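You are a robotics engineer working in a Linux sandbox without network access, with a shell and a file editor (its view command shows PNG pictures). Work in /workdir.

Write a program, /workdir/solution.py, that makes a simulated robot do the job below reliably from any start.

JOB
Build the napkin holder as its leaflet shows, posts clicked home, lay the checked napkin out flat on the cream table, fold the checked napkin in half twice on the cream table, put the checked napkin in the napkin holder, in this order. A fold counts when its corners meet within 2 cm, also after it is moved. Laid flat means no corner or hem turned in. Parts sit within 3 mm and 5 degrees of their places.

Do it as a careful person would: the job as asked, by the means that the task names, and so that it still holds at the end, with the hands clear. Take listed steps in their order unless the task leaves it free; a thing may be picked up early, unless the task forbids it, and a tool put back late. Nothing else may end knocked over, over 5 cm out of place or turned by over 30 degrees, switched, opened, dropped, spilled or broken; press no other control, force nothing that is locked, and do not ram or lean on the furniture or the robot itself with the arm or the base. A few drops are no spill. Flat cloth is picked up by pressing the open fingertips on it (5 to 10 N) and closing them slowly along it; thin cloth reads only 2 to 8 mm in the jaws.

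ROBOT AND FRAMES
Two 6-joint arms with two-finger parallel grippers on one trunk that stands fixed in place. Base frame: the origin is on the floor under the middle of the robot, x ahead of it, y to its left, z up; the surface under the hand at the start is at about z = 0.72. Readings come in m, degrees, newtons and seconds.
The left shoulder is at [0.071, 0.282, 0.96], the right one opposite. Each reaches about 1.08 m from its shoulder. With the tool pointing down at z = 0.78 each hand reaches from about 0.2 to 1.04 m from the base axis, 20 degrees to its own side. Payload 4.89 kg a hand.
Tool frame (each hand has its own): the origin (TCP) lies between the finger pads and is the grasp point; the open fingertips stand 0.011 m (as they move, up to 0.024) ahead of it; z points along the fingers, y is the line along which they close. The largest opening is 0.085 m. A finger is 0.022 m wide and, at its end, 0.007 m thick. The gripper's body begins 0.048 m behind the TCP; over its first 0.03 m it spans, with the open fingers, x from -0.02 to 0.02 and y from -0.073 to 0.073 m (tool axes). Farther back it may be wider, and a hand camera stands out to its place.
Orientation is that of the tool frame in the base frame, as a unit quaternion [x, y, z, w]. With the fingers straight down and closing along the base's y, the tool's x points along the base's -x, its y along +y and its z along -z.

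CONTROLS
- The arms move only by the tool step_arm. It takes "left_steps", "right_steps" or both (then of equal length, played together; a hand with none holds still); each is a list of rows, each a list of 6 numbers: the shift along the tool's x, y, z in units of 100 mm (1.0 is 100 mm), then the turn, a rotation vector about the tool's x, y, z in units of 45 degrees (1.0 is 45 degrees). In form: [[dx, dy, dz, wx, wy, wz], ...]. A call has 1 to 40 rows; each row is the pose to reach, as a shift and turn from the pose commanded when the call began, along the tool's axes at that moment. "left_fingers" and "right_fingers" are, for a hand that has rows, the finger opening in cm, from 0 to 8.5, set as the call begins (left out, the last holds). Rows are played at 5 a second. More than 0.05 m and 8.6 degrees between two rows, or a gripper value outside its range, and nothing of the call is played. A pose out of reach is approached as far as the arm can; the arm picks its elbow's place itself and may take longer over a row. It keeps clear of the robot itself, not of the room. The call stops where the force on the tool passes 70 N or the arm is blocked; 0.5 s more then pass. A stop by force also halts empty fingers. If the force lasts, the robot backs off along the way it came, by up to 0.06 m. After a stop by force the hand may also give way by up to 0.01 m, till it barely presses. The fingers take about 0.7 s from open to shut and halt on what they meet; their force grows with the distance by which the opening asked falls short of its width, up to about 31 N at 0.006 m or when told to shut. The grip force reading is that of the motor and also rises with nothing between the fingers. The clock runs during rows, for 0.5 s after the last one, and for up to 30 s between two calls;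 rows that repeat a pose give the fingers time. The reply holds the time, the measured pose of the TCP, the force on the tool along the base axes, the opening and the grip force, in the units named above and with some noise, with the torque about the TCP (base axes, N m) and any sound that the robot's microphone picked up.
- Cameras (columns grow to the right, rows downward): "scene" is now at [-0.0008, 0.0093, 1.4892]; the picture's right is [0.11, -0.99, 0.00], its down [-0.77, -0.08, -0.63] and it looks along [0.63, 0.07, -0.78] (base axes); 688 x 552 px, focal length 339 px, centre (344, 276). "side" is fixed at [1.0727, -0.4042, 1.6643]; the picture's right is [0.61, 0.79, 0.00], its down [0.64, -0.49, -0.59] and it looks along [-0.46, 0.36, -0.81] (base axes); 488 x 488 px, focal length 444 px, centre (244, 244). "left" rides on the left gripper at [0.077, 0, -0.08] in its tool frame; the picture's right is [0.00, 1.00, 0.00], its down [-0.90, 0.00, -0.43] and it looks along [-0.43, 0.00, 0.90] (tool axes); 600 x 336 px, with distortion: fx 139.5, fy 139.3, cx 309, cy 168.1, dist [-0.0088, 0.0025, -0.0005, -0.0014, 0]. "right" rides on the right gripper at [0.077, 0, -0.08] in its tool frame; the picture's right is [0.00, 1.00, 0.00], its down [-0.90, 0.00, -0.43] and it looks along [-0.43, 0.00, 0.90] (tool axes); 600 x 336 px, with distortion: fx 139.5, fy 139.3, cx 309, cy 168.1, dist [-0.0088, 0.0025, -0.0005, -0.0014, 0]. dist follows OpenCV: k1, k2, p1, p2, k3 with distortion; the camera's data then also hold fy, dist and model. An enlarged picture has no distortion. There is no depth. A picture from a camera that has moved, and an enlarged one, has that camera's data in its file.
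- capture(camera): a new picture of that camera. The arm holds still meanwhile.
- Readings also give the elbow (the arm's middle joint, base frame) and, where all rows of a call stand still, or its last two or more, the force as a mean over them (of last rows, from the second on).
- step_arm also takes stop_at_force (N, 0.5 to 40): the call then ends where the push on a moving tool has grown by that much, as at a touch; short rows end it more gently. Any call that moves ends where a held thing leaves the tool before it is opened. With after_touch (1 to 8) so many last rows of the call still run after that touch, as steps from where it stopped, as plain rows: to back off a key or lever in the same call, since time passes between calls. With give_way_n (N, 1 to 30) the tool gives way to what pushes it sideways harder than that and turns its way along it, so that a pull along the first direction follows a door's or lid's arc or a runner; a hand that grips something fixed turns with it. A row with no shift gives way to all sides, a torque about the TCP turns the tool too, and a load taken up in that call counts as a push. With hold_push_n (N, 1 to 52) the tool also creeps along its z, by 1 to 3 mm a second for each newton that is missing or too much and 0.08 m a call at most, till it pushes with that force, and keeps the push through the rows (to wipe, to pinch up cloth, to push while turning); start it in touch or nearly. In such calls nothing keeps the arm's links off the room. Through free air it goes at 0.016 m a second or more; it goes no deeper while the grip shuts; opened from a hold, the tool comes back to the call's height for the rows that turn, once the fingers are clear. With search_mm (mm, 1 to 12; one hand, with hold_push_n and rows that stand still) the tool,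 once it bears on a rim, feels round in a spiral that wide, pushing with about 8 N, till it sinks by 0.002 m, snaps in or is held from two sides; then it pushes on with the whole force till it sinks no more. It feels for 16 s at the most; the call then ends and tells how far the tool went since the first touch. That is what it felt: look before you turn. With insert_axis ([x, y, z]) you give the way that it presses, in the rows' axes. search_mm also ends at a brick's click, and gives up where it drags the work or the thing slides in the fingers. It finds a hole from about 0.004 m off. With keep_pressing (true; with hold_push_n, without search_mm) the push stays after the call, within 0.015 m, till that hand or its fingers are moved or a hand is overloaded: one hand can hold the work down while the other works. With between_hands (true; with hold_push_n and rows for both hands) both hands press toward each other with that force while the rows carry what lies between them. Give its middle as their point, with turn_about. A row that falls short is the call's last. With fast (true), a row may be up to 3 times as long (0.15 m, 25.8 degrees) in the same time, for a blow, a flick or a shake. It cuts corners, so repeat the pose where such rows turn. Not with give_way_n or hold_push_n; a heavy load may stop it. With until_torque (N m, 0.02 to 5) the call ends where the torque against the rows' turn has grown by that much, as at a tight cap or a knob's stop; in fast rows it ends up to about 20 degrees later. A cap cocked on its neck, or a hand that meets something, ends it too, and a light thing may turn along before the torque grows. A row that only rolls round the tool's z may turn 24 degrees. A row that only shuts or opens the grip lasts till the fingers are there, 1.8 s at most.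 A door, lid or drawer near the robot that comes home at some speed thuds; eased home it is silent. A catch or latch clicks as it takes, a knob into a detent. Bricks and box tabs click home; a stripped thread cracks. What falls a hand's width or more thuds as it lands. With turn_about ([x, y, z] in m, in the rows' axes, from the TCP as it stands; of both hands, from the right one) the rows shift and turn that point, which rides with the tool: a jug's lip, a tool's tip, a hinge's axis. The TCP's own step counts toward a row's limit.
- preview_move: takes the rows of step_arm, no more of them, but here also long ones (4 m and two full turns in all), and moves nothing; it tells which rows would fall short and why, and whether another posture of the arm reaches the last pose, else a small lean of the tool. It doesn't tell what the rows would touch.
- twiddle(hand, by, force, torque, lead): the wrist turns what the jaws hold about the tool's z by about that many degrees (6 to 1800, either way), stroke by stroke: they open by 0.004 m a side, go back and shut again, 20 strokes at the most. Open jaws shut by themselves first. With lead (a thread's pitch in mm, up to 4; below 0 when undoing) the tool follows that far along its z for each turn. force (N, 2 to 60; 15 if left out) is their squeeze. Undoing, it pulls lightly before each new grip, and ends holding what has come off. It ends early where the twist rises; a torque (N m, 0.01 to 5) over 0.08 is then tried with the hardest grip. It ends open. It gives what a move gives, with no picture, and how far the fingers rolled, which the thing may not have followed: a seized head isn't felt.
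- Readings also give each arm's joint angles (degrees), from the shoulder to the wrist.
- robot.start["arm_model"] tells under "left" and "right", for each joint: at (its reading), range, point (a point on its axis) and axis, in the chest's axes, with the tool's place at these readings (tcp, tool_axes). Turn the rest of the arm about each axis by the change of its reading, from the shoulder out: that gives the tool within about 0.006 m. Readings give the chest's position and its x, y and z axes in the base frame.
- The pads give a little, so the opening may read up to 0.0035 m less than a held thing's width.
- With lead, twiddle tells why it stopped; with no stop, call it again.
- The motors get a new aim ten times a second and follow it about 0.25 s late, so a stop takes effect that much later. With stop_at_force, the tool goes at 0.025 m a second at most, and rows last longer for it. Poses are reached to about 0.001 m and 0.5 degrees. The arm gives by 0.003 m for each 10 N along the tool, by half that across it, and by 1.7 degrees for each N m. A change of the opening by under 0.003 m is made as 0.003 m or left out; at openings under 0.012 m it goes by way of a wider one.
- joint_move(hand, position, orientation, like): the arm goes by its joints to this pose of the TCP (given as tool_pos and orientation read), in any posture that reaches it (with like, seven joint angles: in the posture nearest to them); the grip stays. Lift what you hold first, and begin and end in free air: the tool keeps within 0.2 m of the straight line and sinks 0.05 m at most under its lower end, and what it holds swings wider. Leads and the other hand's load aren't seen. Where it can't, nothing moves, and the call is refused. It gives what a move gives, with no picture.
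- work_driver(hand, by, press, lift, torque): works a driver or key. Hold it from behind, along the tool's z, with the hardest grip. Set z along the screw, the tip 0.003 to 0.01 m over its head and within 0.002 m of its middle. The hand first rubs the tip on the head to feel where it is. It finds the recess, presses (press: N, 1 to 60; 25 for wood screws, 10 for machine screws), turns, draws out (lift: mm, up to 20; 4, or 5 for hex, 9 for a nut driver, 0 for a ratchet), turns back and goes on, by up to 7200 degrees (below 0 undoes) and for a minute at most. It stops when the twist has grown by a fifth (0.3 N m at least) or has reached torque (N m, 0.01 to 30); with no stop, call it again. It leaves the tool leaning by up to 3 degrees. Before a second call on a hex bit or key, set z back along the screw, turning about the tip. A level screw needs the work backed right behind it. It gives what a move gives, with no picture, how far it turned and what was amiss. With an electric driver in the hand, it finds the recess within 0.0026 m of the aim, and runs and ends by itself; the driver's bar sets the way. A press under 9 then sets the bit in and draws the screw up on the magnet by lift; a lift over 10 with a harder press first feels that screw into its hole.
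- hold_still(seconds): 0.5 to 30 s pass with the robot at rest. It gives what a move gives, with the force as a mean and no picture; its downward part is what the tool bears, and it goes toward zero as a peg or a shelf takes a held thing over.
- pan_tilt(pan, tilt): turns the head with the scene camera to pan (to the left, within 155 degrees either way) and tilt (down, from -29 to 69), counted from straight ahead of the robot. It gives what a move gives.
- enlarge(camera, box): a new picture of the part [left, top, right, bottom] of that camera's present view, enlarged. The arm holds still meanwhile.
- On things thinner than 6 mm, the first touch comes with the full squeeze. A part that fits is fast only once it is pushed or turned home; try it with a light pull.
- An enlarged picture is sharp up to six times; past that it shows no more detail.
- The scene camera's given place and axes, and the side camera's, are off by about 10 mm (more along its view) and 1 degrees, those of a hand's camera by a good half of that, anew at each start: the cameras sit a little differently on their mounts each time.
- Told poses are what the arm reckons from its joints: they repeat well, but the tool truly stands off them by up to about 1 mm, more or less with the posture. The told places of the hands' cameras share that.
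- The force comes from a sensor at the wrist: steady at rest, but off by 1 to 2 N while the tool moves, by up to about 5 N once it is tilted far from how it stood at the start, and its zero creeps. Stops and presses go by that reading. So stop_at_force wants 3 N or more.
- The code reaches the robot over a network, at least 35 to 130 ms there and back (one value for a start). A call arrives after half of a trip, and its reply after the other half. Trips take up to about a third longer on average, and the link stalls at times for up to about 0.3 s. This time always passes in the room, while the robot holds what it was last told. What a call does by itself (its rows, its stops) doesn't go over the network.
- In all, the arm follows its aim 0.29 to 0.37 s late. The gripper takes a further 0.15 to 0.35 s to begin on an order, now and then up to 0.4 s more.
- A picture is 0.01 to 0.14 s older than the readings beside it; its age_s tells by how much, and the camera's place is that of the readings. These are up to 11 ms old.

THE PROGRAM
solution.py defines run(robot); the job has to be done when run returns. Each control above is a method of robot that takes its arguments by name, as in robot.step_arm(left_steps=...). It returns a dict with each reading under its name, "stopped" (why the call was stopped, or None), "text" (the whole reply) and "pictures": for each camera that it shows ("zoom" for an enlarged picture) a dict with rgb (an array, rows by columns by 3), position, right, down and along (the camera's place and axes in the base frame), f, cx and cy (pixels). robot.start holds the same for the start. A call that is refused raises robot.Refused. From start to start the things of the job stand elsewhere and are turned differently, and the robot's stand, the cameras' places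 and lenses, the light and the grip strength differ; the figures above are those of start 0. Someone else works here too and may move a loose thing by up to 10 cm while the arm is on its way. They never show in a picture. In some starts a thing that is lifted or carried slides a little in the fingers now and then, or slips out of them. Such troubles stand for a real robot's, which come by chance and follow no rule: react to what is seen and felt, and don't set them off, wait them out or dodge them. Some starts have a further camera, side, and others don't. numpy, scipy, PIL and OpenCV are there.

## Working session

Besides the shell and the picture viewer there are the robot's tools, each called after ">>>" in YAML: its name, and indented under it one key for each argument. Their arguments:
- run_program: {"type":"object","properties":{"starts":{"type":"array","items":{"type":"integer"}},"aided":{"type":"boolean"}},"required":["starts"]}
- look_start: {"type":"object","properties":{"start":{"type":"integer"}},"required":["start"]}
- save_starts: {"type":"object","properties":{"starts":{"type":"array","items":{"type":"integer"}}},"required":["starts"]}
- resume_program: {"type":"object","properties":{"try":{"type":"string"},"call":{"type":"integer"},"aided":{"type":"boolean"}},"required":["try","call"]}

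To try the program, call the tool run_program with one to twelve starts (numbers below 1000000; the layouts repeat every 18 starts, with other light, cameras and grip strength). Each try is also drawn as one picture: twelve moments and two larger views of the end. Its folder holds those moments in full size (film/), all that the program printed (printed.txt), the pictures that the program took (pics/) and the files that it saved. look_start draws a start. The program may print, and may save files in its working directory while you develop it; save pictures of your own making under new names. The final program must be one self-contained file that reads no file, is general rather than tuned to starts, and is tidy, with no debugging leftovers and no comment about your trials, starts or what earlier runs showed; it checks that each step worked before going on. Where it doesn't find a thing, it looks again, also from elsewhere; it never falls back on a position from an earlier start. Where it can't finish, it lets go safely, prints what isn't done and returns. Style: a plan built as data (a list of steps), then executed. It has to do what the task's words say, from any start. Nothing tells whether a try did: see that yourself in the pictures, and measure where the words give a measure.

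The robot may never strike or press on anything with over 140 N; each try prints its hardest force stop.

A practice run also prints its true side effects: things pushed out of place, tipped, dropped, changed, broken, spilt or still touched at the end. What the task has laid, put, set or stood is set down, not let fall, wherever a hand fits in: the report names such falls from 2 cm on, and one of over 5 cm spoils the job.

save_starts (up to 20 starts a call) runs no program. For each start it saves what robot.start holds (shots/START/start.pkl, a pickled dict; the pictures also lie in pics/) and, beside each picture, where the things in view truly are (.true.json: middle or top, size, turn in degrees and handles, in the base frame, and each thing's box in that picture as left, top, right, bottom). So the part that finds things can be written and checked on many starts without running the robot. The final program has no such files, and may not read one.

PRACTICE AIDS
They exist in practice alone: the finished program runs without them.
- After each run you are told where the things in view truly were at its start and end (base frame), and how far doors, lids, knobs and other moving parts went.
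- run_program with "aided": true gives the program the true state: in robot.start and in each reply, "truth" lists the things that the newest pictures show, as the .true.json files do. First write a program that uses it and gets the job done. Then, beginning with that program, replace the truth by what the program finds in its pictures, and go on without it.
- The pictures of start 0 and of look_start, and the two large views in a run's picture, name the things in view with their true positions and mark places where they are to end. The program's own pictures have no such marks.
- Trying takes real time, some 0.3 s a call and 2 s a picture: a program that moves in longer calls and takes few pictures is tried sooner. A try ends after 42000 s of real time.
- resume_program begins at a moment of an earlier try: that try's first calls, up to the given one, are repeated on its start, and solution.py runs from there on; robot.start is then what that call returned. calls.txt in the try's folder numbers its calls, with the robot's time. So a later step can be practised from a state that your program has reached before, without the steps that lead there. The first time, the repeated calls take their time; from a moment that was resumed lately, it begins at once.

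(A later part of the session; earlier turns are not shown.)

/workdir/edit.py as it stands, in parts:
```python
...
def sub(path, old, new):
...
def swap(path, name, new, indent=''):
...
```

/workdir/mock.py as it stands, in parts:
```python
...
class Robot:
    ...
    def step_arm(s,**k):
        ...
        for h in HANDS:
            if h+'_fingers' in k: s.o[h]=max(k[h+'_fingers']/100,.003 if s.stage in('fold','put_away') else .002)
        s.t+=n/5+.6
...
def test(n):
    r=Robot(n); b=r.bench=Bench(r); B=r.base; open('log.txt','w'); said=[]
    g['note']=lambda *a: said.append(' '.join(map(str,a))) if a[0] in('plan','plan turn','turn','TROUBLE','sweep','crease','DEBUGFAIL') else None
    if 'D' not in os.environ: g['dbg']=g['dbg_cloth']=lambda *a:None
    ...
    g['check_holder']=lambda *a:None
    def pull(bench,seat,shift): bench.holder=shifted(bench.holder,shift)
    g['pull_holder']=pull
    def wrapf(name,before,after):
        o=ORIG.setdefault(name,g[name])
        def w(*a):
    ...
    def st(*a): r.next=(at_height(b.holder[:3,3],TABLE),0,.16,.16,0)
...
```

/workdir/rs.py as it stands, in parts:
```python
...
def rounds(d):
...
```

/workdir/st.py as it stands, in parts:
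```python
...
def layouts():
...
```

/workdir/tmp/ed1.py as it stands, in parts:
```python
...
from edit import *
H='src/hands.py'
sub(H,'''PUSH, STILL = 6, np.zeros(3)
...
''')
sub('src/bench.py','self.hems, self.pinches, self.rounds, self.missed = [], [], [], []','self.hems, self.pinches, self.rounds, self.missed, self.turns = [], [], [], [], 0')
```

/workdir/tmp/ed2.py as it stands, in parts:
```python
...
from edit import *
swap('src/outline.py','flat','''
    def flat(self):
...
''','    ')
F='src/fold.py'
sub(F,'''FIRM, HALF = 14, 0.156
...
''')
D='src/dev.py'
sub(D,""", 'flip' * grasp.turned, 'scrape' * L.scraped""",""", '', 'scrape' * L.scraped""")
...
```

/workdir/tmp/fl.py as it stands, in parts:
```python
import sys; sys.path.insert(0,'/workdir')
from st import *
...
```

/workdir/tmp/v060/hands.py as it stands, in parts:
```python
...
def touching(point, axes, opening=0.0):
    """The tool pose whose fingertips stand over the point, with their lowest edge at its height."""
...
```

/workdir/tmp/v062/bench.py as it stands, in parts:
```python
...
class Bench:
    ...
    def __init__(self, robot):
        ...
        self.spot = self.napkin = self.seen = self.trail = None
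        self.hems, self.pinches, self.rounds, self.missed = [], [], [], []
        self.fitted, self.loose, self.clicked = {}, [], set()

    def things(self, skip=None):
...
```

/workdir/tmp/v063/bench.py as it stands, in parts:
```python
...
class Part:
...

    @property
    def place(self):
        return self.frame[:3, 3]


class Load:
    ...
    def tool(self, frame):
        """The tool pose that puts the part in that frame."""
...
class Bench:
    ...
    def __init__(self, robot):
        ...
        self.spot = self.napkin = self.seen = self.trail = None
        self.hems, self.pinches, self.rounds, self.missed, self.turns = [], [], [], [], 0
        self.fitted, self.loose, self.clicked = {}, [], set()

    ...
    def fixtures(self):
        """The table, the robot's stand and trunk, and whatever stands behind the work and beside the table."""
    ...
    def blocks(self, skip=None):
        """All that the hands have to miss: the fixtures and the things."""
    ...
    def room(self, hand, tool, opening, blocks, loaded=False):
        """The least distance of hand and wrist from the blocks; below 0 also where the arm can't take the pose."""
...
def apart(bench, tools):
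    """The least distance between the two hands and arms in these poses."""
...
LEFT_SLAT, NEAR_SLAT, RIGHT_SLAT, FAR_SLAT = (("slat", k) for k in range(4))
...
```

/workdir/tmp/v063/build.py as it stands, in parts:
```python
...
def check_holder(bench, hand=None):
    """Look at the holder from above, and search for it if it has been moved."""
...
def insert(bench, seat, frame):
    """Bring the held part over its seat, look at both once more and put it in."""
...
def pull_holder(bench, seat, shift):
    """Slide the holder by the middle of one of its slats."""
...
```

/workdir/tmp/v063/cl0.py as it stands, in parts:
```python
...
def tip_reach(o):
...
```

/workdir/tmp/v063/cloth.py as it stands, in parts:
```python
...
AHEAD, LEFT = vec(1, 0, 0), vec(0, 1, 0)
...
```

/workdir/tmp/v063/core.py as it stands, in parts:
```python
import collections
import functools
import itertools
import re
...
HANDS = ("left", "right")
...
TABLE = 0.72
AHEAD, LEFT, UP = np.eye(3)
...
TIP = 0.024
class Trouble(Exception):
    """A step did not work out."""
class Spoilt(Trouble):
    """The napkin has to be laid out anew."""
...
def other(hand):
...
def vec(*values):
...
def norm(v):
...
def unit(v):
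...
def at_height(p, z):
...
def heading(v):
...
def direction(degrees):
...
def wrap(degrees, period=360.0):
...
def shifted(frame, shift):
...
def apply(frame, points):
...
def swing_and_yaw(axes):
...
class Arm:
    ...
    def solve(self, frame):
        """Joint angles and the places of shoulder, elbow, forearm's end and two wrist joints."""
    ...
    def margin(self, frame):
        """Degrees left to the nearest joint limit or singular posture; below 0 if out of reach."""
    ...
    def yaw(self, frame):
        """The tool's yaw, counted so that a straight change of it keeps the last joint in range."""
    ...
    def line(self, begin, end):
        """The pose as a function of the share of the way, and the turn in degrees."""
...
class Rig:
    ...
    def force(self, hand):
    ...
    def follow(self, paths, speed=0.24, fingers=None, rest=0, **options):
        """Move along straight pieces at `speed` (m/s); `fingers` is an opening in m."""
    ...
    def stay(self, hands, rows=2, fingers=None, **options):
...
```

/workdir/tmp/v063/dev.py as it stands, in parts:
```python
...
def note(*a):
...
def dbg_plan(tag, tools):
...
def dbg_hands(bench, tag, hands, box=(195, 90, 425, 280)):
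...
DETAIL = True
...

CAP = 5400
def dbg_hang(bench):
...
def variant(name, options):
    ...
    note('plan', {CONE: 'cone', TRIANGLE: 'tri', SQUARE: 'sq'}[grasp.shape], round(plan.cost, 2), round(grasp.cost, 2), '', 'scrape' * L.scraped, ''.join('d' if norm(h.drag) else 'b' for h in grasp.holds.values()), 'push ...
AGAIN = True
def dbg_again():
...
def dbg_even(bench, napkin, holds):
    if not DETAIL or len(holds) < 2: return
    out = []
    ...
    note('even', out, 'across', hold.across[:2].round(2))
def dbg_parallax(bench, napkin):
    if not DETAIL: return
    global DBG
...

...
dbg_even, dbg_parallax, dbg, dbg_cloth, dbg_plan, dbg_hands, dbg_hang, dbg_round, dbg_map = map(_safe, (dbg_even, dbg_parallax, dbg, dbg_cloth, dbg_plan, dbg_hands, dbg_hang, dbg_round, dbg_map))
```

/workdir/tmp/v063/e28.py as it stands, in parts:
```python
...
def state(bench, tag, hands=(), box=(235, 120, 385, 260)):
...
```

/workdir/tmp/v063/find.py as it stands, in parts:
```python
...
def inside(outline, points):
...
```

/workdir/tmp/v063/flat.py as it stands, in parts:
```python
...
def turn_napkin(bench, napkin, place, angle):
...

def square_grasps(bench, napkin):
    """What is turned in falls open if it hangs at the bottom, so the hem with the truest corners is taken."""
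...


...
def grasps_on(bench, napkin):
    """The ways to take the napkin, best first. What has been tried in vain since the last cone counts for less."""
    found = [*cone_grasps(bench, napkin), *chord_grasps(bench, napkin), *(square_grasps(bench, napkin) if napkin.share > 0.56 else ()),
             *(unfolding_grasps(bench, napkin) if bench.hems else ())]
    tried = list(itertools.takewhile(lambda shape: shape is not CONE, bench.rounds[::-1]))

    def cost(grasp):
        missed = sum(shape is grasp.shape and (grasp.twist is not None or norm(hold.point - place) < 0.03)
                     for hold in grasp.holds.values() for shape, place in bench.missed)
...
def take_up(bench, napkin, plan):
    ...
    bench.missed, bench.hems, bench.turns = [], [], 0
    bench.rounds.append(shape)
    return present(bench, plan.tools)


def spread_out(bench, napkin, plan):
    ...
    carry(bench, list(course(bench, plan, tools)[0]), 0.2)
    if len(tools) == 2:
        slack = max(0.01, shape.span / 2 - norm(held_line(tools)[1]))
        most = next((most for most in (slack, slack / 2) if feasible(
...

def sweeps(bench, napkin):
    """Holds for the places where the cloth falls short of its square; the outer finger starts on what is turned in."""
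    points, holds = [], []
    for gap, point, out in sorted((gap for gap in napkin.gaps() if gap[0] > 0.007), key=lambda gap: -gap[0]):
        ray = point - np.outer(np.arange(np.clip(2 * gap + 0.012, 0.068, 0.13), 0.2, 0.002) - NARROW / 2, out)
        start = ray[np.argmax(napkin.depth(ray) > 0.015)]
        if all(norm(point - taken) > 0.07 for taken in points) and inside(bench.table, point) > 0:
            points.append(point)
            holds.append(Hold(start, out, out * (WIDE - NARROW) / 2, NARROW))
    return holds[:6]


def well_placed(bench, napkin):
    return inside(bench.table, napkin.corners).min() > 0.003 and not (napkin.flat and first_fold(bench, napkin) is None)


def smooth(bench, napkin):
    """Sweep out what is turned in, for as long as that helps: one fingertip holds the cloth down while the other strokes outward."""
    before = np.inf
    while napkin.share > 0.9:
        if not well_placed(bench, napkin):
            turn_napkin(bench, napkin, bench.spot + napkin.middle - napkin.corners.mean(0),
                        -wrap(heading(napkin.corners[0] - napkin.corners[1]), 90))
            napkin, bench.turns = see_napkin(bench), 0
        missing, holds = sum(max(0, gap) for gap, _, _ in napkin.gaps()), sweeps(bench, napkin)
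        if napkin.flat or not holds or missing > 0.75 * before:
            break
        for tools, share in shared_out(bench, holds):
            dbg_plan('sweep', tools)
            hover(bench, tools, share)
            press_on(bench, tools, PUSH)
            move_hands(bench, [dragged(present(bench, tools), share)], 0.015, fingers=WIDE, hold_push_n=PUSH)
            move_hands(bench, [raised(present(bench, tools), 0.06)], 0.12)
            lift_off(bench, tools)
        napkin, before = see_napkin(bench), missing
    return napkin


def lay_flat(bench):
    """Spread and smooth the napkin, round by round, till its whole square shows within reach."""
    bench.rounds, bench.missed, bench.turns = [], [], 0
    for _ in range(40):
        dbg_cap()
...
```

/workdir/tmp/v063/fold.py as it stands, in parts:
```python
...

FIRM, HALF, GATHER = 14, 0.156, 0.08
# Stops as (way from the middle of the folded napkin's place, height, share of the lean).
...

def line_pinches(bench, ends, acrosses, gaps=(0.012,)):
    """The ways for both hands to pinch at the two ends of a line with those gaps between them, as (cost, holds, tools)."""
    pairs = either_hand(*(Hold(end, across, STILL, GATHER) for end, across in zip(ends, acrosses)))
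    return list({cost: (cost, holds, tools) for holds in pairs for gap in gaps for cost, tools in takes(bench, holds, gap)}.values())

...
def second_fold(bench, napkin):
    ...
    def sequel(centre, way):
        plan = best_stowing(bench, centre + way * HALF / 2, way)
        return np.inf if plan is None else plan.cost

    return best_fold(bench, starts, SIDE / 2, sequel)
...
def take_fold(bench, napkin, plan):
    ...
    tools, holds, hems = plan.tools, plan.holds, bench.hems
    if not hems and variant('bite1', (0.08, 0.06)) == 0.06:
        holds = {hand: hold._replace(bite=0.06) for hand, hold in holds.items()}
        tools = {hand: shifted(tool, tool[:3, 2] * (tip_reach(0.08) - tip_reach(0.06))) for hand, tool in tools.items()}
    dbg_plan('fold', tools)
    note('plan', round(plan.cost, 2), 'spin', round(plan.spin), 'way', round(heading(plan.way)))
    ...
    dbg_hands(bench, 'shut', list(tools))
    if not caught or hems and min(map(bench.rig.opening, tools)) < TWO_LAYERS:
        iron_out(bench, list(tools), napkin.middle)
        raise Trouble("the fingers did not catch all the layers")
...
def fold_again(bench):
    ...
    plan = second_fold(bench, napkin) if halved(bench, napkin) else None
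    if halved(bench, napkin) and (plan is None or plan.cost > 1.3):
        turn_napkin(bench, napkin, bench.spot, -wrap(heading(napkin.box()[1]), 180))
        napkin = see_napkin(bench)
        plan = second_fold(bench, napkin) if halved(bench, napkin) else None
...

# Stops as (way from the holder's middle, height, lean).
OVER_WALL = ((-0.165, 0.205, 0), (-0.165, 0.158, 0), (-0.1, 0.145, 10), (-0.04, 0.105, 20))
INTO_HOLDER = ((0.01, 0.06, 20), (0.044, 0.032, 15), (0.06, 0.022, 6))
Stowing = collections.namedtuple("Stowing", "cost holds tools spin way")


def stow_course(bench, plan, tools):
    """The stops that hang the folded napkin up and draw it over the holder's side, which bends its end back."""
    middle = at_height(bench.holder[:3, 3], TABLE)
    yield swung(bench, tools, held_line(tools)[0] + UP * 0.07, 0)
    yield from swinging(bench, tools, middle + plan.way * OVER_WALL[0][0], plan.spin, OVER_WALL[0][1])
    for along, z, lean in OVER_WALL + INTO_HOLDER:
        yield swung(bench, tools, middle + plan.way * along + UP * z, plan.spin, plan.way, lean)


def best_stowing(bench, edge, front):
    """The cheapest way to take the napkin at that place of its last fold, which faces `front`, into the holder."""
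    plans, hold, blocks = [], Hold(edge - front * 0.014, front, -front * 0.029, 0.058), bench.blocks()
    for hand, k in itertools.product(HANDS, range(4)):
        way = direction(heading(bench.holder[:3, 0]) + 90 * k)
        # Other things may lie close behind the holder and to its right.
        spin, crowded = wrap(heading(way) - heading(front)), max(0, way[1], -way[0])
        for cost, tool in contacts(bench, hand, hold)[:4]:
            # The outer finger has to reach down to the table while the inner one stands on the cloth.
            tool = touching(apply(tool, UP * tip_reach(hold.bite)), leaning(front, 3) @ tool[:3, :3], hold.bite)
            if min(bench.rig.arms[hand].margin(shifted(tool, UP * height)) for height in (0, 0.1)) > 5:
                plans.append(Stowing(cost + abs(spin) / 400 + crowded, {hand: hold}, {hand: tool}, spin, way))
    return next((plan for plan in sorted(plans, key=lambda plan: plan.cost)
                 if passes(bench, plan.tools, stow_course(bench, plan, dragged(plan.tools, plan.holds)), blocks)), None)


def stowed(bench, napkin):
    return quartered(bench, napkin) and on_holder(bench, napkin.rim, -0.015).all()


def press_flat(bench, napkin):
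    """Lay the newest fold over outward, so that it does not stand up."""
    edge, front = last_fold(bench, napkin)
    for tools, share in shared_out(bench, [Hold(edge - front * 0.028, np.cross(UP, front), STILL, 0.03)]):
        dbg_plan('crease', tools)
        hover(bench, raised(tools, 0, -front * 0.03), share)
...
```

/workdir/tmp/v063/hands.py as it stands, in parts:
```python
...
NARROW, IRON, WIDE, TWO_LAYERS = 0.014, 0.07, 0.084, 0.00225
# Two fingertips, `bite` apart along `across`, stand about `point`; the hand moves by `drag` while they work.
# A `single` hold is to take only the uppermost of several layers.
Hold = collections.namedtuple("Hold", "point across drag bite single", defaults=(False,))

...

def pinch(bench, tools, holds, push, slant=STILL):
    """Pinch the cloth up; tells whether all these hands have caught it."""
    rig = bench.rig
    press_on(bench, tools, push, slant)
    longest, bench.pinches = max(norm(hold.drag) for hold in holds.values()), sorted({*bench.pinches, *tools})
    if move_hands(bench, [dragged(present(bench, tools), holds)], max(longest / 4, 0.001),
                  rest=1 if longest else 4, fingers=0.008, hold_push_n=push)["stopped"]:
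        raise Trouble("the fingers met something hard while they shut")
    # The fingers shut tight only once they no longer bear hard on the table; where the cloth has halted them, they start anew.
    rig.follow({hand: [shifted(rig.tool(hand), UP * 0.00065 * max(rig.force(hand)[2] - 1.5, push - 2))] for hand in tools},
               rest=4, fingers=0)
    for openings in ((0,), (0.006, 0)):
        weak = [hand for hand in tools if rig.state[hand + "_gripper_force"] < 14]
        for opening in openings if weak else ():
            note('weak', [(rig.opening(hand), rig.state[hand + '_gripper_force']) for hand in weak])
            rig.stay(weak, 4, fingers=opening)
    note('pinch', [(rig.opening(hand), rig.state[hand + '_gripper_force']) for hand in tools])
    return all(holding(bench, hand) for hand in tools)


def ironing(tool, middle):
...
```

```bash
cd /workdir; cat edit.py; cat > tmp/ed64.py <<'E'
import sys; sys.path.insert(0,'/workdir')
from edit import *
H,F,D,O,DEV='src/hands.py','src/flat.py','src/fold.py','src/outline.py','src/dev.py'
sub('src/core.py','import collections\n','import collections\nimport copy\n')
sub(H,'''# Two fingertips, `bite` apart along `across`, stand about `point`; the hand moves by `drag` while they work.
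# A `single` hold is to take only the uppermost of several layers.
Hold = collections.namedtuple("Hold", "point across drag bite single", defaults=(False,))''',
'''# Two fingertips, `bite` apart along `across`, press on the cloth about `point` and go to the opening `end` while the hand
# moves by `drag`. A `single` hold is to take only the uppermost of several layers.
Hold = collections.namedtuple("Hold", "point across drag bite end single", defaults=(0.008, False))''')
swap(H,'shared_out','''def two_handed(bench, holds, gaps=(0.012,)):
    """The ways for both hands to take the two holds with those gaps between them, as (cost, holds, tools)."""
    return list({cost: (cost, pair, tools) for pair in either_hand(*holds) for gap in gaps
                 for cost, tools in takes(bench, pair, gap)}.values())


def shared_out(bench, holds):
    """Deals the holds out in turns, as (holds, tools): to both hands at once where they stay well apart and do not pull
    against each other."""
    while holds:
        first, holds = holds[0], holds[1:]
        shares = [{hand: first} for hand in HANDS] + [pair for hold in holds if unit(first.drag) @ unit(hold.drag) > -0.5
                                                      for pair in either_hand(first, hold)]
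        turns = [(cost + (len(share) == 1) * (0.8 + 0.5 * all(tool[2, 3] > TABLE + 0.2 for tool in present(bench, share).values())),
                  share, tools) for share in shares for cost, tools in takes(bench, share, 0.05)[:1]]
        if turns:
            _, share, tools = min(turns, key=lambda option: option[0])
            holds = [hold for hold in holds if not any(hold is taken for taken in share.values())]
            yield share, tools
''')
swap(H,'pinch','''def pinch(bench, tools, holds, push, slant=STILL):
    """Gather the cloth into a pleat, take the weight off the fingertips and shut them; tells whether all have caught it."""
    rig = bench.rig
    press_on(bench, tools, push, slant)
    longest, bench.pinches = max(norm(hold.drag) for hold in holds.values()), sorted({*bench.pinches, *tools})
    end = min(hold.end for hold in holds.values())
    if move_hands(bench, [dragged(present(bench, tools), holds)], max(longest / 4, 0.001),
                  rest=1 if longest else 4, fingers=end, hold_push_n=push)["stopped"]:
        raise Trouble("the fingers met something hard while they shut")
    rig.follow({hand: [shifted(rig.tool(hand), UP * (0.00065 * max(rig.force(hand)[2] - 1.5, push - 2) + 0.0022 * (end > NARROW)))]
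                for hand in tools})
    dbg_hands(bench, 'tent', list(tools) if end > NARROW else [])
    weak = list(tools)
    for openings in ((0,), (0,), (0.006, 0)):
        for opening in openings if weak else ():
            rig.stay(weak, 4, fingers=opening)
        weak = [hand for hand in tools if rig.state[hand + "_gripper_force"] < 14]
        note('pinch', [(rig.opening(hand), rig.state[hand + '_gripper_force']) for hand in tools]) if weak or len(openings) == 2 else 0
    return all(holding(bench, hand) for hand in tools)
''')
# outline
sub(O,'''    @property
    def flat(self):
        return self.share > 0.975 and max(gap for gap, _, _ in self.gaps()) < 0.01
''','''    def bluntness(self):
        """How far each corner falls short of the place where the two hems beside it would meet."""
        steps, meetings = np.arange(0.055, 0.16, 0.01), []
        for k, corner in enumerate(self.corners):
            lines = [(UP, 0)]
            for along in (unit(self.corners[k - 1] - corner), unit(self.corners[k - 3] - corner)):
                out = np.cross(UP, along) * np.sign(np.cross(UP, along) @ (corner - self.middle))
                slope, offset = np.polyfit(steps, [(self.edge(corner + along * step - out * 0.06, out) - corner) @ out for step in steps], 1)
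                lines.append((out - along * slope, offset))
            meetings.append(corner + np.linalg.solve(*zip(*lines)))
        return -self.depth(meetings)

    def tips(self):
        return [self.tip(unit(corner - self.corners.mean(0))) for corner in self.corners]

    @functools.cached_property
    def flat(self):
        """Does the whole square show, with no corner or hem turned in?"""
        if self.share < 0.945 or max(gap for gap, _, _ in self.gaps()) > 0.02:
            return False
        tips = [tip.place for tip in self.tips()]
        return self.bluntness().max() < 0.007 and min(norm(tips[k] - tips[k - 1]) for k in range(4)) > SIDE - 0.025
''')
# flat
swap(F,'square_grasps','''def square_grasps(bench, napkin, stubborn):
    """What is turned in falls open if it hangs at the bottom, so the hem with the truest corners is taken. A corner that
    stays tucked under can be swept out once the napkin is laid on its other face."""
    corners, tips = napkin.corners, napkin.tips()
    gaps = [norm(tip.place - corner) + max(0, abs(tip.angle - 100) - 12) / 1200 for tip, corner in zip(tips, corners)]
    for k in range(4):
        if max(gaps[k], gaps[k - 1]) < 0.085:
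            holds = [corner_hold(tip) if tip.angle > 70 else beak_hold(tip) for tip in (tips[k], tips[k - 1])]
            cost, front = 16 * (gaps[k] + gaps[k - 1]), unit(corners[k] - corners[k - 3])
            yield from hem_grasps(bench, napkin, cost, holds, front)
            if stubborn and napkin.share > 0.92 and napkin.bluntness().max() > 0.009:
                yield from hem_grasps(bench, napkin, cost - 1.5, holds, -front)
''')
sub(F,'''    found = [*cone_grasps(bench, napkin), *chord_grasps(bench, napkin), *(square_grasps(bench, napkin) if napkin.share > 0.56 else ()),
             *(unfolding_grasps(bench, napkin) if bench.hems else ())]
    tried = list(itertools.takewhile(lambda shape: shape is not CONE, bench.rounds[::-1]))
''','''    tried = list(itertools.takewhile(lambda shape: shape is not CONE, bench.rounds[::-1]))
    found = [*cone_grasps(bench, napkin), *chord_grasps(bench, napkin), *(unfolding_grasps(bench, napkin) if bench.hems else ()),
             *(square_grasps(bench, napkin, bench.nearly >= 2) if napkin.share > 0.56 else ())]
''')
sub(F,'''    bench.rounds.append(shape)
''','''    bench.rounds.append(shape)
    bench.flipped = shape is SQUARE and (held_line(plan.tools)[0] - napkin.middle) @ plan.grasp.front < 0
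    bench.nearly *= not bench.flipped
''')
swap(F,'sweeps','''def sweeps(bench, napkin):
    """Holds for the places where the cloth falls short of its square: one fingertip holds it down while the other strokes
    outward over what is turned in. Much that is missing lies underneath, and would only be creased, unless the napkin has
    just been turned over."""
    gaps, points, holds = napkin.gaps(), [], []
    faults = [gap for gap, blunt in zip(gaps, napkin.bluntness()) if gap[0] > 0.007 and blunt + gap[0] / 3 > 0.006]
    for gap, point, out in sorted(faults + [gap for gap in gaps[4:] if gap[0] > 0.012], key=lambda gap: -gap[0]):
        ray = point - np.outer(np.arange(np.clip(2 * gap + 0.012, 0.068, 0.13), 0.2, 0.002) - NARROW / 2, out)
        start = ray[np.argmax(napkin.depth(ray) > 0.015)]
        worthwhile = gap < 0.036 and napkin.share > 0.9 or bench.flipped and (point - napkin.middle) @ bench.trail > 0
        if worthwhile and all(norm(point - taken) > 0.07 for taken in points) and inside(bench.table, point) > 0:
            holds.append(Hold(start, out, out * (WIDE - NARROW) / 2, NARROW, WIDE))
            points.append(point)
        elif not worthwhile:
            points.append(point)
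    return holds[:6]


def pulls(bench, napkin):
    """If the napkin lies askew, the turn in which both hands draw its shorter diagonal out."""
    short, long = sorted(napkin.corners[:2] - napkin.corners[2:], key=norm)
    skew, centre = norm(long) - norm(short), napkin.corners.mean(0)
    holds = [Hold(centre + out * 0.13, np.cross(UP, out), out * (skew / 4 + 0.002), NARROW, NARROW) for out in (unit(short), -unit(short))]
    note('skew', round(skew, 3))
    return [option[1:] for option in two_handed(bench, holds)[:1]] if skew > 0.02 and napkin.share > 0.92 else []
''')
swap(F,'smooth','''def smooth(bench, napkin):
    """Sweep out what is turned in and pull the napkin square, for as long as that helps."""
    before = np.inf
    while napkin.share > (0.78 if bench.flipped else 0.9):
        if napkin.share > 0.9 and not well_placed(bench, napkin):
            turn_napkin(bench, napkin, bench.spot + napkin.middle - napkin.corners.mean(0),
                        -wrap(heading(napkin.corners[0] - napkin.corners[1]), 90))
            napkin, bench.turns = see_napkin(bench), 0
        missing, holds, pull = sum(max(0, gap) for gap, _, _ in napkin.gaps()), sweeps(bench, napkin), pulls(bench, napkin)
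        if not holds + pull or missing > 0.8 * before:
            break
        for share, tools in itertools.chain(shared_out(bench, holds), pull):
            dbg_plan('sweep', tools)
            hover(bench, tools, share)
            press_on(bench, tools, PUSH)
            move_hands(bench, [dragged(present(bench, tools), share)], 0.015,
                       fingers=max(hold.end for hold in share.values()), hold_push_n=PUSH)
            move_hands(bench, [raised(present(bench, tools), 0.06)], 0.12)
            lift_off(bench, tools)
        napkin, before = see_napkin(bench), missing
        if napkin.flat and napkin.share > 0.975 and well_placed(bench, napkin):
            break
    bench.nearly += napkin.share > 0.92
    return napkin
''')
sub(F,'''    bench.rounds, bench.missed, bench.turns = [], [], 0
    for _ in range(40):''','''    bench.rounds, bench.missed, bench.turns, bench.nearly = [], [], 0, 0
    for _ in range(40):''')
sub(F,'''                dbg_parallax(bench, napkin)
''','')
sub('src/bench.py','''        self.hems, self.pinches, self.rounds, self.missed, self.turns = [], [], [], [], 0
''','''        self.hems, self.pinches, self.rounds, self.missed = [], [], [], []
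        self.turns, self.nearly, self.flipped = 0, 0, False
''')
E
python3 tmp/ed64.py
```

```text
"dev: small source editing helpers"
import re
def sub(path, old, new):
    s = open(path).read()
    assert s.count(old) == 1, (path, s.count(old), old)
    open(path, 'w').write(s.replace(old, new))
def swap(path, name, new, indent=''):
    "replace a def by name; empty new removes it"
    s = open(path).read()
    start = re.search(rf'^{indent}def {name}\(', s, re.M).start()
    ends = [x for x in re.finditer(r'\n\n+( *)\S', s[start:]) if len(x.group(1)) <= len(indent)]
    end = start + ends[0].start() if ends else len(s.rstrip('\n'))
    open(path, 'w').write(s[:start] + new.strip('\n') + s[end:] if new.strip() else s[:start].rstrip('\n') + s[end:])
```

```bash
cd /workdir; cat > tmp/ed64b.py <<'E'
import sys; sys.path.insert(0,'/workdir')
from edit import *
H,F,D,O,DEV='src/hands.py','src/flat.py','src/fold.py','src/outline.py','src/dev.py'
sub(F,'''        if worthwhile and all(norm(point - taken) > 0.07 for taken in points) and inside(bench.table, point) > 0:
            holds.append(Hold(start, out, out * (WIDE - NARROW) / 2, NARROW, WIDE))
            points.append(point)
        elif not worthwhile:
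            points.append(point)
''','''        if all(norm(point - taken) > 0.07 for taken in points):
            points.append(point)
            if worthwhile and inside(bench.table, point) > 0:
                holds.append(Hold(start, out, out * (WIDE - NARROW) / 2, NARROW, WIDE))
''')
sub(D,'FIRM, HALF, GATHER = 14, 0.156, 0.08','FIRM, HALF, BUNCHED = 14, 0.156, 0.0045')
swap(D,'line_pinches','''def line_pinches(bench, ends, acrosses, gaps=(0.012,)):
    """The ways for both hands to raise a small, even pleat at the two ends of a line."""
    return two_handed(bench, [Hold(end, across, STILL, 0.062, 0.026) for end, across in zip(ends, acrosses)], gaps)
''')
sub(D,'''    if not hems and variant('bite1', (0.08, 0.06)) == 0.06:
        holds = {hand: hold._replace(bite=0.06) for hand, hold in holds.items()}
        tools = {hand: shifted(tool, tool[:3, 2] * (tip_reach(0.08) - tip_reach(0.06))) for hand, tool in tools.items()}
''','')
sub(D,"    if len(tools) == 2:\n        tools = {hand: centred","    if len(hems) < 2:\n        tools = {hand: centred")
sub(D,'''    if not caught or hems and min(map(bench.rig.opening, tools)) < TWO_LAYERS:
''','''    if not caught or not all(TWO_LAYERS * bool(hems) < bench.rig.opening(hand) < BUNCHED for hand in HANDS):
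''')
s=open(D).read()
a=s.index('# Stops as (way from the holder')
s=s[:a]+'''# Stops as (way from the holder's middle, height, lean).
OVER_WALL = ((-0.165, 0.205, 0), (-0.165, 0.158, 0), (-0.1, 0.145, 10), (-0.04, 0.105, 20))
INTO_HOLDER = ((0.01, 0.06, 20), (0.042, 0.032, 15), (0.056, 0.022, 6))
OUT_OF_HOLDER = ((0.064, 0.034, 4), (0.076, 0.066, 0), (0.076, 0.14, 0))
Stowing = collections.namedtuple("Stowing", "cost holds tools spin way shift slack")


def edge_pinches(bench, edge, front):
    """The ways for both hands to turn up the edge that faces `front`, as (cost, holds, tools). The outer finger has to reach
    down to the table while the inner one stands on the cloth."""
    holds = [Hold(edge - front * 0.014 + np.cross(UP, front) * side, front, -front * 0.029, 0.058) for side in (0.064, -0.064)]
    return [(cost, pair, {hand: touching(ground(bench, apply(tool, UP * tip_reach(0.058))), leaning(front, 3) @ tool[:3, :3], 0.058)
                          for hand, tool in tools.items()}) for cost, pair, tools in two_handed(bench, holds)]


def stow_course(bench, plan, tools):
    """The stops that hang the folded napkin up and draw it over the holder's side, which bends its end back, those that
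    lay it down, and those that take the open fingers off it."""
    def along(path):
        return (swung(bench, tools, middle + plan.way * s + UP * z, plan.spin, plan.way, lean, slack=plan.slack) for s, z, lean in path)

    middle = at_height(bench.holder[:3, 3], TABLE)
    lifting = swinging(bench, tools, middle + plan.way * OVER_WALL[0][0], plan.spin, OVER_WALL[0][1])
    return itertools.chain(lifting, along(OVER_WALL)), along(INTO_HOLDER), along(OUT_OF_HOLDER)


def with_holder_slid(bench, shift):
    imagined = copy.copy(bench)
    imagined.holder = shifted(bench.holder, shift)
    return imagined


def holder_shifts(bench, rim):
    """The ways to slide the holder toward the robot's middle that keep it on the table and off the napkin."""
    yield STILL
    for x, y in itertools.product((0, -0.04, -0.08), (0.06, 0.12, 0.17, 0.22, 0.27)):
        slid = with_holder_slid(bench, vec(x, y, 0))
        plate = rim_of(slid.holder[:3, 3], slid.holder[:3, 0], *SLAB.half[:2] * 2)
        if clearance(bench, plate, bench.fixtures()[1:]) > 0.005 and not on_holder(slid, rim, 0.03).any():
            yield vec(x, y, 0)


def best_stowing(bench, edge, front, may_slide=True):
    """The cheapest way to take the napkin by its last fold, whose middle lies at `edge` and faces `front`, into the holder."""
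    plans, rim = [], rim_of(edge - front * SIDE / 4, front, SIDE / 2, SIDE / 2)
    for (cost, holds, tools), k, shift, slack in itertools.product(
            edge_pinches(bench, edge, front), range(4), holder_shifts(bench, rim) if may_slide else [STILL], (0, 10, 20)):
        way = direction(heading(bench.holder[:3, 0]) + 90 * k)
        # Other things may lie close behind the holder and to its right.
        spin, crowded = wrap(heading(way) - heading(front)), max(0, way[1], -way[0])
        if abs(spin) < 115:
            cost += abs(spin) / 400 + crowded + slack / 20 + 0.1 * shift.any() + norm(shift)
            plans.append(Stowing(cost, holds, tools, spin, way, shift, slack))

    def feasible(plan):
        slid, shut = with_holder_slid(bench, plan.shift), dragged(plan.tools, plan.holds)
        stops = itertools.chain([raised(plan.tools, 0.1), plan.tools, shut], *stow_course(slid, plan, shut))
        return passes(slid, plan.tools, stops, slid.blocks())

    return next(filter(feasible, sorted(plans, key=lambda plan: plan.cost)), None)


def stowed(bench, napkin):
    return quartered(bench, napkin) and on_holder(bench, napkin.rim, -0.015).all()


def fetch_holder(bench):
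    """Slide the holder back to where both hands reach it."""
    napkin = last_seen(bench)
    plan = best_stowing(bench, *last_fold(bench, napkin)) if quartered(bench, napkin) else None
    note('plan fetch', plan and (round(plan.cost, 2), plan.shift, plan.slack))
    if plan is not None and plan.shift.any():
        pull_holder(bench, LEFT_SLAT, plan.shift)
    else:
        check_holder(bench)


def put_away(bench):
    """Take the napkin by its last fold, where all its layers turn up together, and lay it in the holder."""
    fetch_holder(bench)
    napkin = see_napkin(bench)
    plan = best_stowing(bench, *last_fold(bench, napkin), may_slide=False) if quartered(bench, napkin) else None
    hems = take_fold(bench, napkin, plan)
    lifting, landing, leaving = map(list, stow_course(bench, plan, present(bench, HANDS)))
    carry(bench, lifting, 0.1)
    dbg_hands(bench, 'hang', HANDS)
    bench.napkin = at_height(bench.holder[:3, 3], TABLE)
    carry(bench, landing, 0.025, stop_at_force=15)
    dbg_hands(bench, 'in', HANDS)
    release(bench, 0.022, leaving)
    bench.hems = hems
    lift_off(bench, HANDS)
    if not stowed(bench, see_napkin(bench)):
        raise Spoilt("the napkin does not lie neatly in the holder")
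    dbg_again()
'''
open(D,'w').write(s)
sub(DEV,"AGAIN = True","AGAIN = False"); sub(DEV,"CAP = 5400","CAP = 3300")
sub(DEV,"if not DETAIL or len(holds) < 2: return","if not DETAIL or len(bench.hems) > 1: return")
E
python3 tmp/ed64b.py; sed -i "s/max(k\[h+'_fingers'\]\/100,.003 if s.stage in('fold','put_away') else .002)/max(k[h+'_fingers']\/100,.003 if s.stage in('fold','put_away') else .002)/" mock.py; sed -i "s/if a\[0\] in('plan','plan turn'/if a[0] in('plan fetch','plan','plan turn'/" mock.py; (N=5 python3 mock.py 0 1 2 7 > tmp/m1.txt 2>&1 &  N=5 python3 mock.py 9 10 13 14 > tmp/m2.txt 2>&1; wait); cat tmp/m1.txt tmp/m2.txt
```

```text
0 (0.67, 0.046) put the napkin in the holder: the napkin does not lie neatly in the holder spot [0.62 0.05] holder [ 0.56 -0.26] t 434 cpu 98 0 [] 
      turn [('l', [0.53, 0.101], 60, 0), ('r', [0.72, -0.009], 60, 0)]
      plan turn 0 0 [0.625 0.046]
      plan 1.71 spin 0 way 0
      plan fetch (np.float64(1.25), array([-0.08,  0.12,  0.  ]), 0)
      plan 1.01 spin 0 way 0
1 (0.79, 0.045) fold the napkin in half again: the napkin does not lie as it should, or not within reach spot [0.73 0.03] holder [ 0.67 -0.4 ] t 363 cpu 91 0 [] 
      plan turn 88 88 [0.69 0.03]
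      plan sq 0.31 0.17  scrape dd push 6 spin 0 way 0 run 0.09 [0.73 0.03]
      plan 1.0 spin -2 way 90
      turn [('l', [0.635, 0.085], 60, 0), ('r', [0.825, -0.025], 60, 0)]
      plan turn 0 0 [0.73 0.03]
2 (0.84, 0.045) fold the napkin in half again: the napkin does not lie as it should, or not within reach spot [0.78 0.03] holder [ 0.72 -0.4 ] t 372 cpu 81 4 [('release', 'apart', np.float64(-0.004))] 
      plan turn 88 88 [0.74 0.03]
      plan sq 0.41 0.19  scrape dd push 6 spin 0 way 0 run 0.09 [0.78 0.1 ]
      plan 1.27 spin -2 way -90
      turn [('l', [0.685, 0.205], 60, 0), ('r', [0.874, 0.094], 60, 28)]
      plan turn 0 0 [0.78 0.03]
7 (0.44, -0.105) ok spot [0.57 0.19] holder [ 0.41 -0.24] t 448 cpu 77 7 [('spread_out', 'left', 'room', [0.68, 0.42, 0.75], 0.0)] 
      turn [('l', [0.589, 0.25], -60, 0), ('r', [0.395, 0.147], -60, 8)]
      plan turn 0 0 [0.575 0.195]
      plan 2.07 spin 30 way 30
      plan fetch (np.float64(1.11), array([0., 0., 0.]), 0)
      plan 1.11 spin -30 way 0
9 (0.49, 0.145) put the napkin in the holder: the napkin does not lie neatly in the holder spot [0.46 0.06] holder [ 0.46 -0.25] t 426 cpu 61 0 [] 
      turn [('l', [0.365, 0.06], 60, 0), ('r', [0.555, -0.05], 60, 0)]
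      plan turn 0 0 [0.46  0.055]
      plan 1.63 spin 0 way 0
      plan fetch (np.float64(1.17), array([0.  , 0.06, 0.  ]), 0)
      plan 1.01 spin 0 way 0
10 (0.84, -0.305) fold the napkin in half again: the napkin does not lie as it should, or not within reach spot [0.78 0.01] holder [ 0.72 -0.42] t 385 cpu 97 0 [] 
      plan turn 88 88 [0.78 0.01]
      plan sq 0.21 0.16  scrape dd push 6 spin 0 way 0 run 0.09 [0.82 0.01]
      plan 1.73 spin -2 way 180
      turn [('l', [0.747, 0.17], -25, 0), ('r', [0.654, -0.03], -25, 0)]
      plan turn 90 90 [0.78 0.01]
13 (0.89, 0.045) fold the napkin in half again: the napkin does not lie as it should, or not within reach spot [0.83 0.03] holder [ 0.77 -0.4 ] t 386 cpu 64 0 [] 
      plan turn 88 88 [0.79 0.03]
      plan sq 0.37 0.19  scrape dd push 6 spin 0 way 0 run 0.09 [0.83 0.03]
      plan 1.73 spin -2 way 180
      turn [('l', [0.796, 0.19], -25, 0), ('r', [0.703, -0.01], -25, 0)]
      plan turn 90 90 [0.83 0.03]
14 (0.59, -0.455) put the napkin in the holder: the napkin does not lie neatly in the holder spot [ 0.64 -0.05] holder [ 0.54 -0.31] t 451 cpu 129 0 [] 
      turn [('l', [0.54, 0.005], 60, 0), ('r', [0.73, -0.105], 60, 0)]
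      plan turn 0 0 [ 0.635 -0.05 ]
      plan 1.83 spin 0 way 0
      plan fetch (np.float64(1.28), array([-0.04,  0.17,  0.  ]), 0)
      plan 1.01 spin 0 way 0
```

```bash
cd /workdir; cat > tmp/r64.py <<'E'
import sys; sys.path.insert(0,'/workdir')
from st import *
B=layouts()
def why(bench,start,stops):
    arms=bench.rig.arms; blocks=bench.blocks()
    for i,stop in enumerate(stops):
        for hand,tool in stop.items():
            if arms[hand].margin(tool)<6: return f'{i}{hand[0]}:reach'
            if abs(arms[hand].yaw(tool)-arms[hand].yaw(start[hand]))>100: return f'{i}{hand[0]}:yaw'
            if bench.room(hand,tool,.02,blocks[1:] if apply(tool,UP*TIP)[2]<TABLE+.02 else blocks)<.001: return f'{i}{hand[0]}:room'
        if apart(bench,stop)<.004: return f'{i}:apart'
        start=stop
    return 'ok'
for k in map(int,sys.argv[1:]):
    b=B[k]; print(k,b.spot[:2].round(2),b.holder[:2,3].round(2),b.table[:,0].min().round(2),round(b.back,2),round(b.back_end,2))
    for dx,dy in ((-.08,0),(-.08,.12)):
        c=b.spot+vec(dx,dy,0); edge=c+AHEAD*.08; rim=rim_of(c,AHEAD,.165,.165)
        E=edge_pinches(b,edge,AHEAD); print('  ',dx,dy,[(round(e[0],2),[(round(swing_and_yaw(T[:3,:3])[1]),round(np.degrees(np.arcsin(T[1,2])))) for T in e[2].values()]) for e in E])
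        sh=list(holder_shifts(b,rim)); sh=sorted(sh,key=lambda s:s[0]-s[1])[:2]
        for cost,holds,tools in E[:2]:
            for s in sh:
                slid=with_holder_slid(b,s); shut=dragged(tools,holds)
                print('      ',s[:2],[why(slid,tools,itertools.chain([raised(tools,.1),tools,shut],*stow_course(slid,Stowing(0,holds,tools,0,AHEAD,s,sl),shut))) for sl in (0,10,20,30)])
E
python3 tmp/r64.py 1 2 10 13 5
```

```text
1 [0.73 0.03] [ 0.76 -0.39] 0.53 0.98 0.07
   -0.08 0 [(np.float64(1.01), [(-90, -15), (90, 0)]), (np.float64(1.66), [(-90, 0), (-91, 28)])]
       [-0.08  0.17] ['ok', 'ok', 'ok', 'ok']
       [-0.04  0.17] ['8l:reach', 'ok', 'ok', 'ok']
       [-0.08  0.17] ['7l:reach', '10r:room', '10r:room', '10r:room']
       [-0.04  0.17] ['7l:reach', '8l:reach', '10r:room', '10r:room']
   -0.08 0.12 [(np.float64(1.01), [(-90, 0), (90, 15)]), (np.float64(1.66), [(-90, 0), (-91, 28)])]
       [-0.08  0.27] ['ok', 'ok', 'ok', 'ok']
       [-0.04  0.27] ['8l:reach', 'ok', 'ok', 'ok']
       [-0.08  0.27] ['10r:room', '10r:room', '10r:room', '10r:room']
       [-0.04  0.27] ['8l:reach', '10r:room', '10r:room', '10r:room']
2 [0.77 0.03] [ 0.71 -0.39] 0.59 1.05 2.0
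   -0.08 0 [(np.float64(1.01), [(-90, 0), (90, 15)]), (np.float64(1.66), [(90, 0), (89, 28)])]
       [0. 0.] ['4l:reach', '6l:reach', '7l:reach', '8l:reach']
       [0. 0.] ['4l:reach', '6l:reach', '7l:reach', '8l:reach']
   -0.08 0.12 [(np.float64(1.01), [(-90, 0), (90, 15)]), (np.float64(1.66), [(-90, 0), (-91, 28)]), (np.float64(3.66), [(91, -28), (-91, 40)])]
       [0. 0.] ['4l:reach', '6l:reach', '7l:reach', '8l:reach']
       [0. 0.] ['4l:reach', '6l:reach', '7l:reach', '8l:reach']
10 [0.77 0.01] [ 0.82 -0.41] 0.58 0.98 -0.08
   -0.08 0 [(np.float64(1.01), [(-90, 0), (90, 15)]), (np.float64(1.66), [(-90, 0), (-91, 28)])]
       [-0.08  0.17] ['7l:reach', '7l:reach', 'ok', 'ok']
       [-0.04  0.17] ['6l:reach', '7l:reach', '8l:reach', 'ok']
       [-0.08  0.17] ['7l:reach', '7l:reach', '10r:room', '10r:room']
       [-0.04  0.17] ['6l:reach', '7l:reach', '8l:reach', '10r:room']
   -0.08 0.12 [(np.float64(1.01), [(-90, 0), (90, 15)]), (np.float64(1.66), [(-90, 0), (-91, 28)])]
       [-0.08  0.27] ['8l:reach', 'ok', 'ok', 'ok']
       [-0.04  0.27] ['7l:reach', '8l:reach', 'ok', 'ok']
       [-0.08  0.27] ['8l:reach', '10r:room', '10r:room', '10r:room']
       [-0.04  0.27] ['7l:reach', '8l:reach', '10r:room', '10r:room']
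13 [0.81 0.03] [ 0.75 -0.4 ] 0.63 1.05 2.0
   -0.08 0 [(np.float64(1.01), [(-90, 0), (90, 15)]), (np.float64(1.66), [(-90, 0), (-91, 28)])]
       [0. 0.] ['4l:reach', '6l:reach', '6l:reach', '7l:reach']
       [0. 0.] ['4l:reach', '6l:reach', '6l:reach', '7l:reach']
   -0.08 0.12 [(np.float64(1.01), [(-90, 0), (90, 15)]), (np.float64(1.66), [(-90, 0), (-91, 28)]), (np.float64(3.66), [(91, -28), (-91, 40)])]
       [0. 0.] ['4l:reach', '6l:reach', '6l:reach', '7l:reach']
       [0. 0.] ['4l:reach', '6l:reach', '6l:reach', '7l:reach']
5 [0.68 0.02] [ 0.71 -0.4 ] 0.48 0.9 -0.07
   -0.08 0 [(np.float64(1.01), [(-90, 0), (90, 15)]), (np.float64(1.66), [(-90, 0), (-91, 28)])]
       [-0.08  0.17] ['9l:reach', 'ok', 'ok', 'ok']
       [-0.04  0.17] ['8l:reach', 'ok', 'ok', 'ok']
       [-0.08  0.17] ['9l:reach', 'ok', 'ok', 'ok']
       [-0.04  0.17] ['8l:reach', 'ok', 'ok', 'ok']
   -0.08 0.12 [(np.float64(1.01), [(-90, 0), (90, 15)]), (np.float64(1.66), [(-90, 0), (-91, 28)])]
       [-0.08  0.27] ['ok', 'ok', 'ok', 'ok']
       [-0.04  0.27] ['ok', 'ok', 'ok', 'ok']
       [-0.08  0.27] ['ok', 'ok', 'ok', 'ok']
       [-0.04  0.27] ['ok', 'ok', 'ok', 'ok']
```

```bash
cd /workdir; cat > tmp/ed64c.py <<'E'
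import sys; sys.path.insert(0,'/workdir')
from edit import *
D='src/fold.py'
sub(D,"itertools.product((0, -0.04, -0.08), (0.06, 0.12, 0.17, 0.22, 0.27))","itertools.product((0, -0.04, -0.08, -0.11), (0.06, 0.12, 0.17, 0.22, 0.27))")
sub(D,"        if clearance(bench, plate, bench.fixtures()[1:]) > 0.005 and not on_holder(slid, rim, 0.03).any():",
"        if min(inside(bench.table, plate).min() + 0.02, leeway(plate, bench.fixtures()[1:])) > 0.003 and not on_holder(slid, rim, 0.03).any():")
sub(D,"return np.inf if plan is None else plan.cost\n","return np.inf if plan is None else max(0.1, plan.cost - 1.1)\n")
sub(D,'''    if halved(bench, napkin) and (plan is None or plan.cost > 1.3):
        turn_napkin(bench, napkin, bench.spot, -wrap(heading(napkin.box()[1]), 180))
''','''    askew = wrap(heading(napkin.box()[1]), 180)
    if halved(bench, napkin) and (plan is None or plan.cost > 1.3 and abs(askew) > 20):
        turn_napkin(bench, napkin, bench.spot, -askew)
''')
sub('mock.py',"    def pull(bench,seat,shift): bench.holder=shifted(bench.holder,shift)\n","    def pull(bench,seat,shift):\n        bench.holder=shifted(bench.holder,shift)\n        if r.next: st()\n")
E
python3 tmp/ed64c.py; (N=5 python3 mock.py 1 2 7 16 > tmp/m1.txt 2>&1 &  N=5 python3 mock.py 4 10 13 9 > tmp/m2.txt 2>&1; wait); cat tmp/m1.txt tmp/m2.txt
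```

```text
1 (0.79, 0.045) ok spot [0.73 0.03] holder [ 0.67 -0.23] t 438 cpu 56 0 [] 
      plan sq 0.31 0.17  scrape dd push 6 spin 0 way 0 run 0.09 [0.73 0.03]
      plan 1.0 spin -2 way 90
      plan 1.14 spin 0 way 0
      plan fetch (np.float64(1.78), array([0.  , 0.17, 0.  ]), 10)
      plan 1.01 spin 0 way 0
2 (0.84, 0.045) put the napkin in the holder: the napkin does not lie as it should, or not within reach spot [0.78 0.03] holder [ 0.72 -0.18] t 392 cpu 64 4 [('release', 'apart', np.float64(-0.004))] 
      plan turn 88 88 [0.74 0.03]
      plan sq 0.41 0.19  scrape dd push 6 spin 0 way 0 run 0.09 [0.78 0.1 ]
      plan 1.27 spin -2 way -90
      plan 2.01 spin 0 way 0
      plan fetch (np.float64(1.83), array([0.  , 0.22, 0.  ]), 10)
7 (0.44, -0.105) ok spot [0.57 0.19] holder [ 0.41 -0.24] t 423 cpu 51 7 [('spread_out', 'left', 'room', [0.68, 0.42, 0.75], 0.0)] 
      plan sq 0.81 0.19   dd push 6 spin 88 way 0 run 0.09 [0.535 0.265]
      plan 1.0 spin -2 way -90
      plan 1.06 spin 30 way 30
      plan fetch (np.float64(1.11), array([0., 0., 0.]), 0)
      plan 1.11 spin -30 way 0
16 (0.54, -0.005) ok spot [0.51 0.01] holder [ 0.51 -0.3 ] t 408 cpu 32 0 [] 
      plan sq 0.42 0.15  scrape dd push 6 spin 88 way 0 run 0.09 [0.47 0.01]
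      plan 0.63 spin -2 way 90
      plan 0.59 spin 0 way 0
      plan fetch (np.float64(1.23), array([0.  , 0.12, 0.  ]), 0)
      plan 1.01 spin 0 way 0
4 (0.59, -0.355) ok spot [0.64 0.05] holder [ 0.58 -0.26] t 402 cpu 44 0 [] 
      plan sq 0.22 0.18  scrape dd push 6 spin 0 way 0 run 0.17 [0.635 0.05 ]
      plan 0.63 spin -2 way -90
      plan 0.67 spin 0 way 0
      plan fetch (np.float64(1.23), array([0.  , 0.12, 0.  ]), 0)
      plan 1.01 spin 0 way 0
10 (0.84, -0.305) ok spot [0.78 0.01] holder [ 0.72 -0.25] t 489 cpu 107 0 [] 
      turn [('l', [0.747, 0.17], -25, 0), ('r', [0.654, -0.03], -25, 0)]
      plan turn 90 90 [0.78 0.01]
      plan 2.14 spin 0 way 0
      plan fetch (np.float64(2.28), array([0.  , 0.17, 0.  ]), 20)
      plan 1.51 spin 0 way 0
13 (0.89, 0.045) put the napkin in the holder: the napkin does not lie as it should, or not within reach spot [0.83 0.03] holder [ 0.77 -0.4 ] t 433 cpu 81 0 [] 
      plan 1.73 spin -2 way 180
      turn [('l', [0.796, 0.19], -25, 0), ('r', [0.703, -0.01], -25, 0)]
      plan turn 90 90 [0.83 0.03]
      plan 3.33 spin -30 way -30
      plan fetch None
9 (0.49, 0.145) ok spot [0.46 0.06] holder [ 0.46 -0.25] t 408 cpu 33 0 [] 
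      plan sq 0.54 0.16  scrape dd push 6 spin 88 way 0 run 0.05 [0.42  0.055]
      plan 0.8 spin -2 way -90
      plan 0.56 spin 0 way 0
      plan fetch (np.float64(1.17), array([0.  , 0.06, 0.  ]), 0)
      plan 1.01 spin 0 way 0
```

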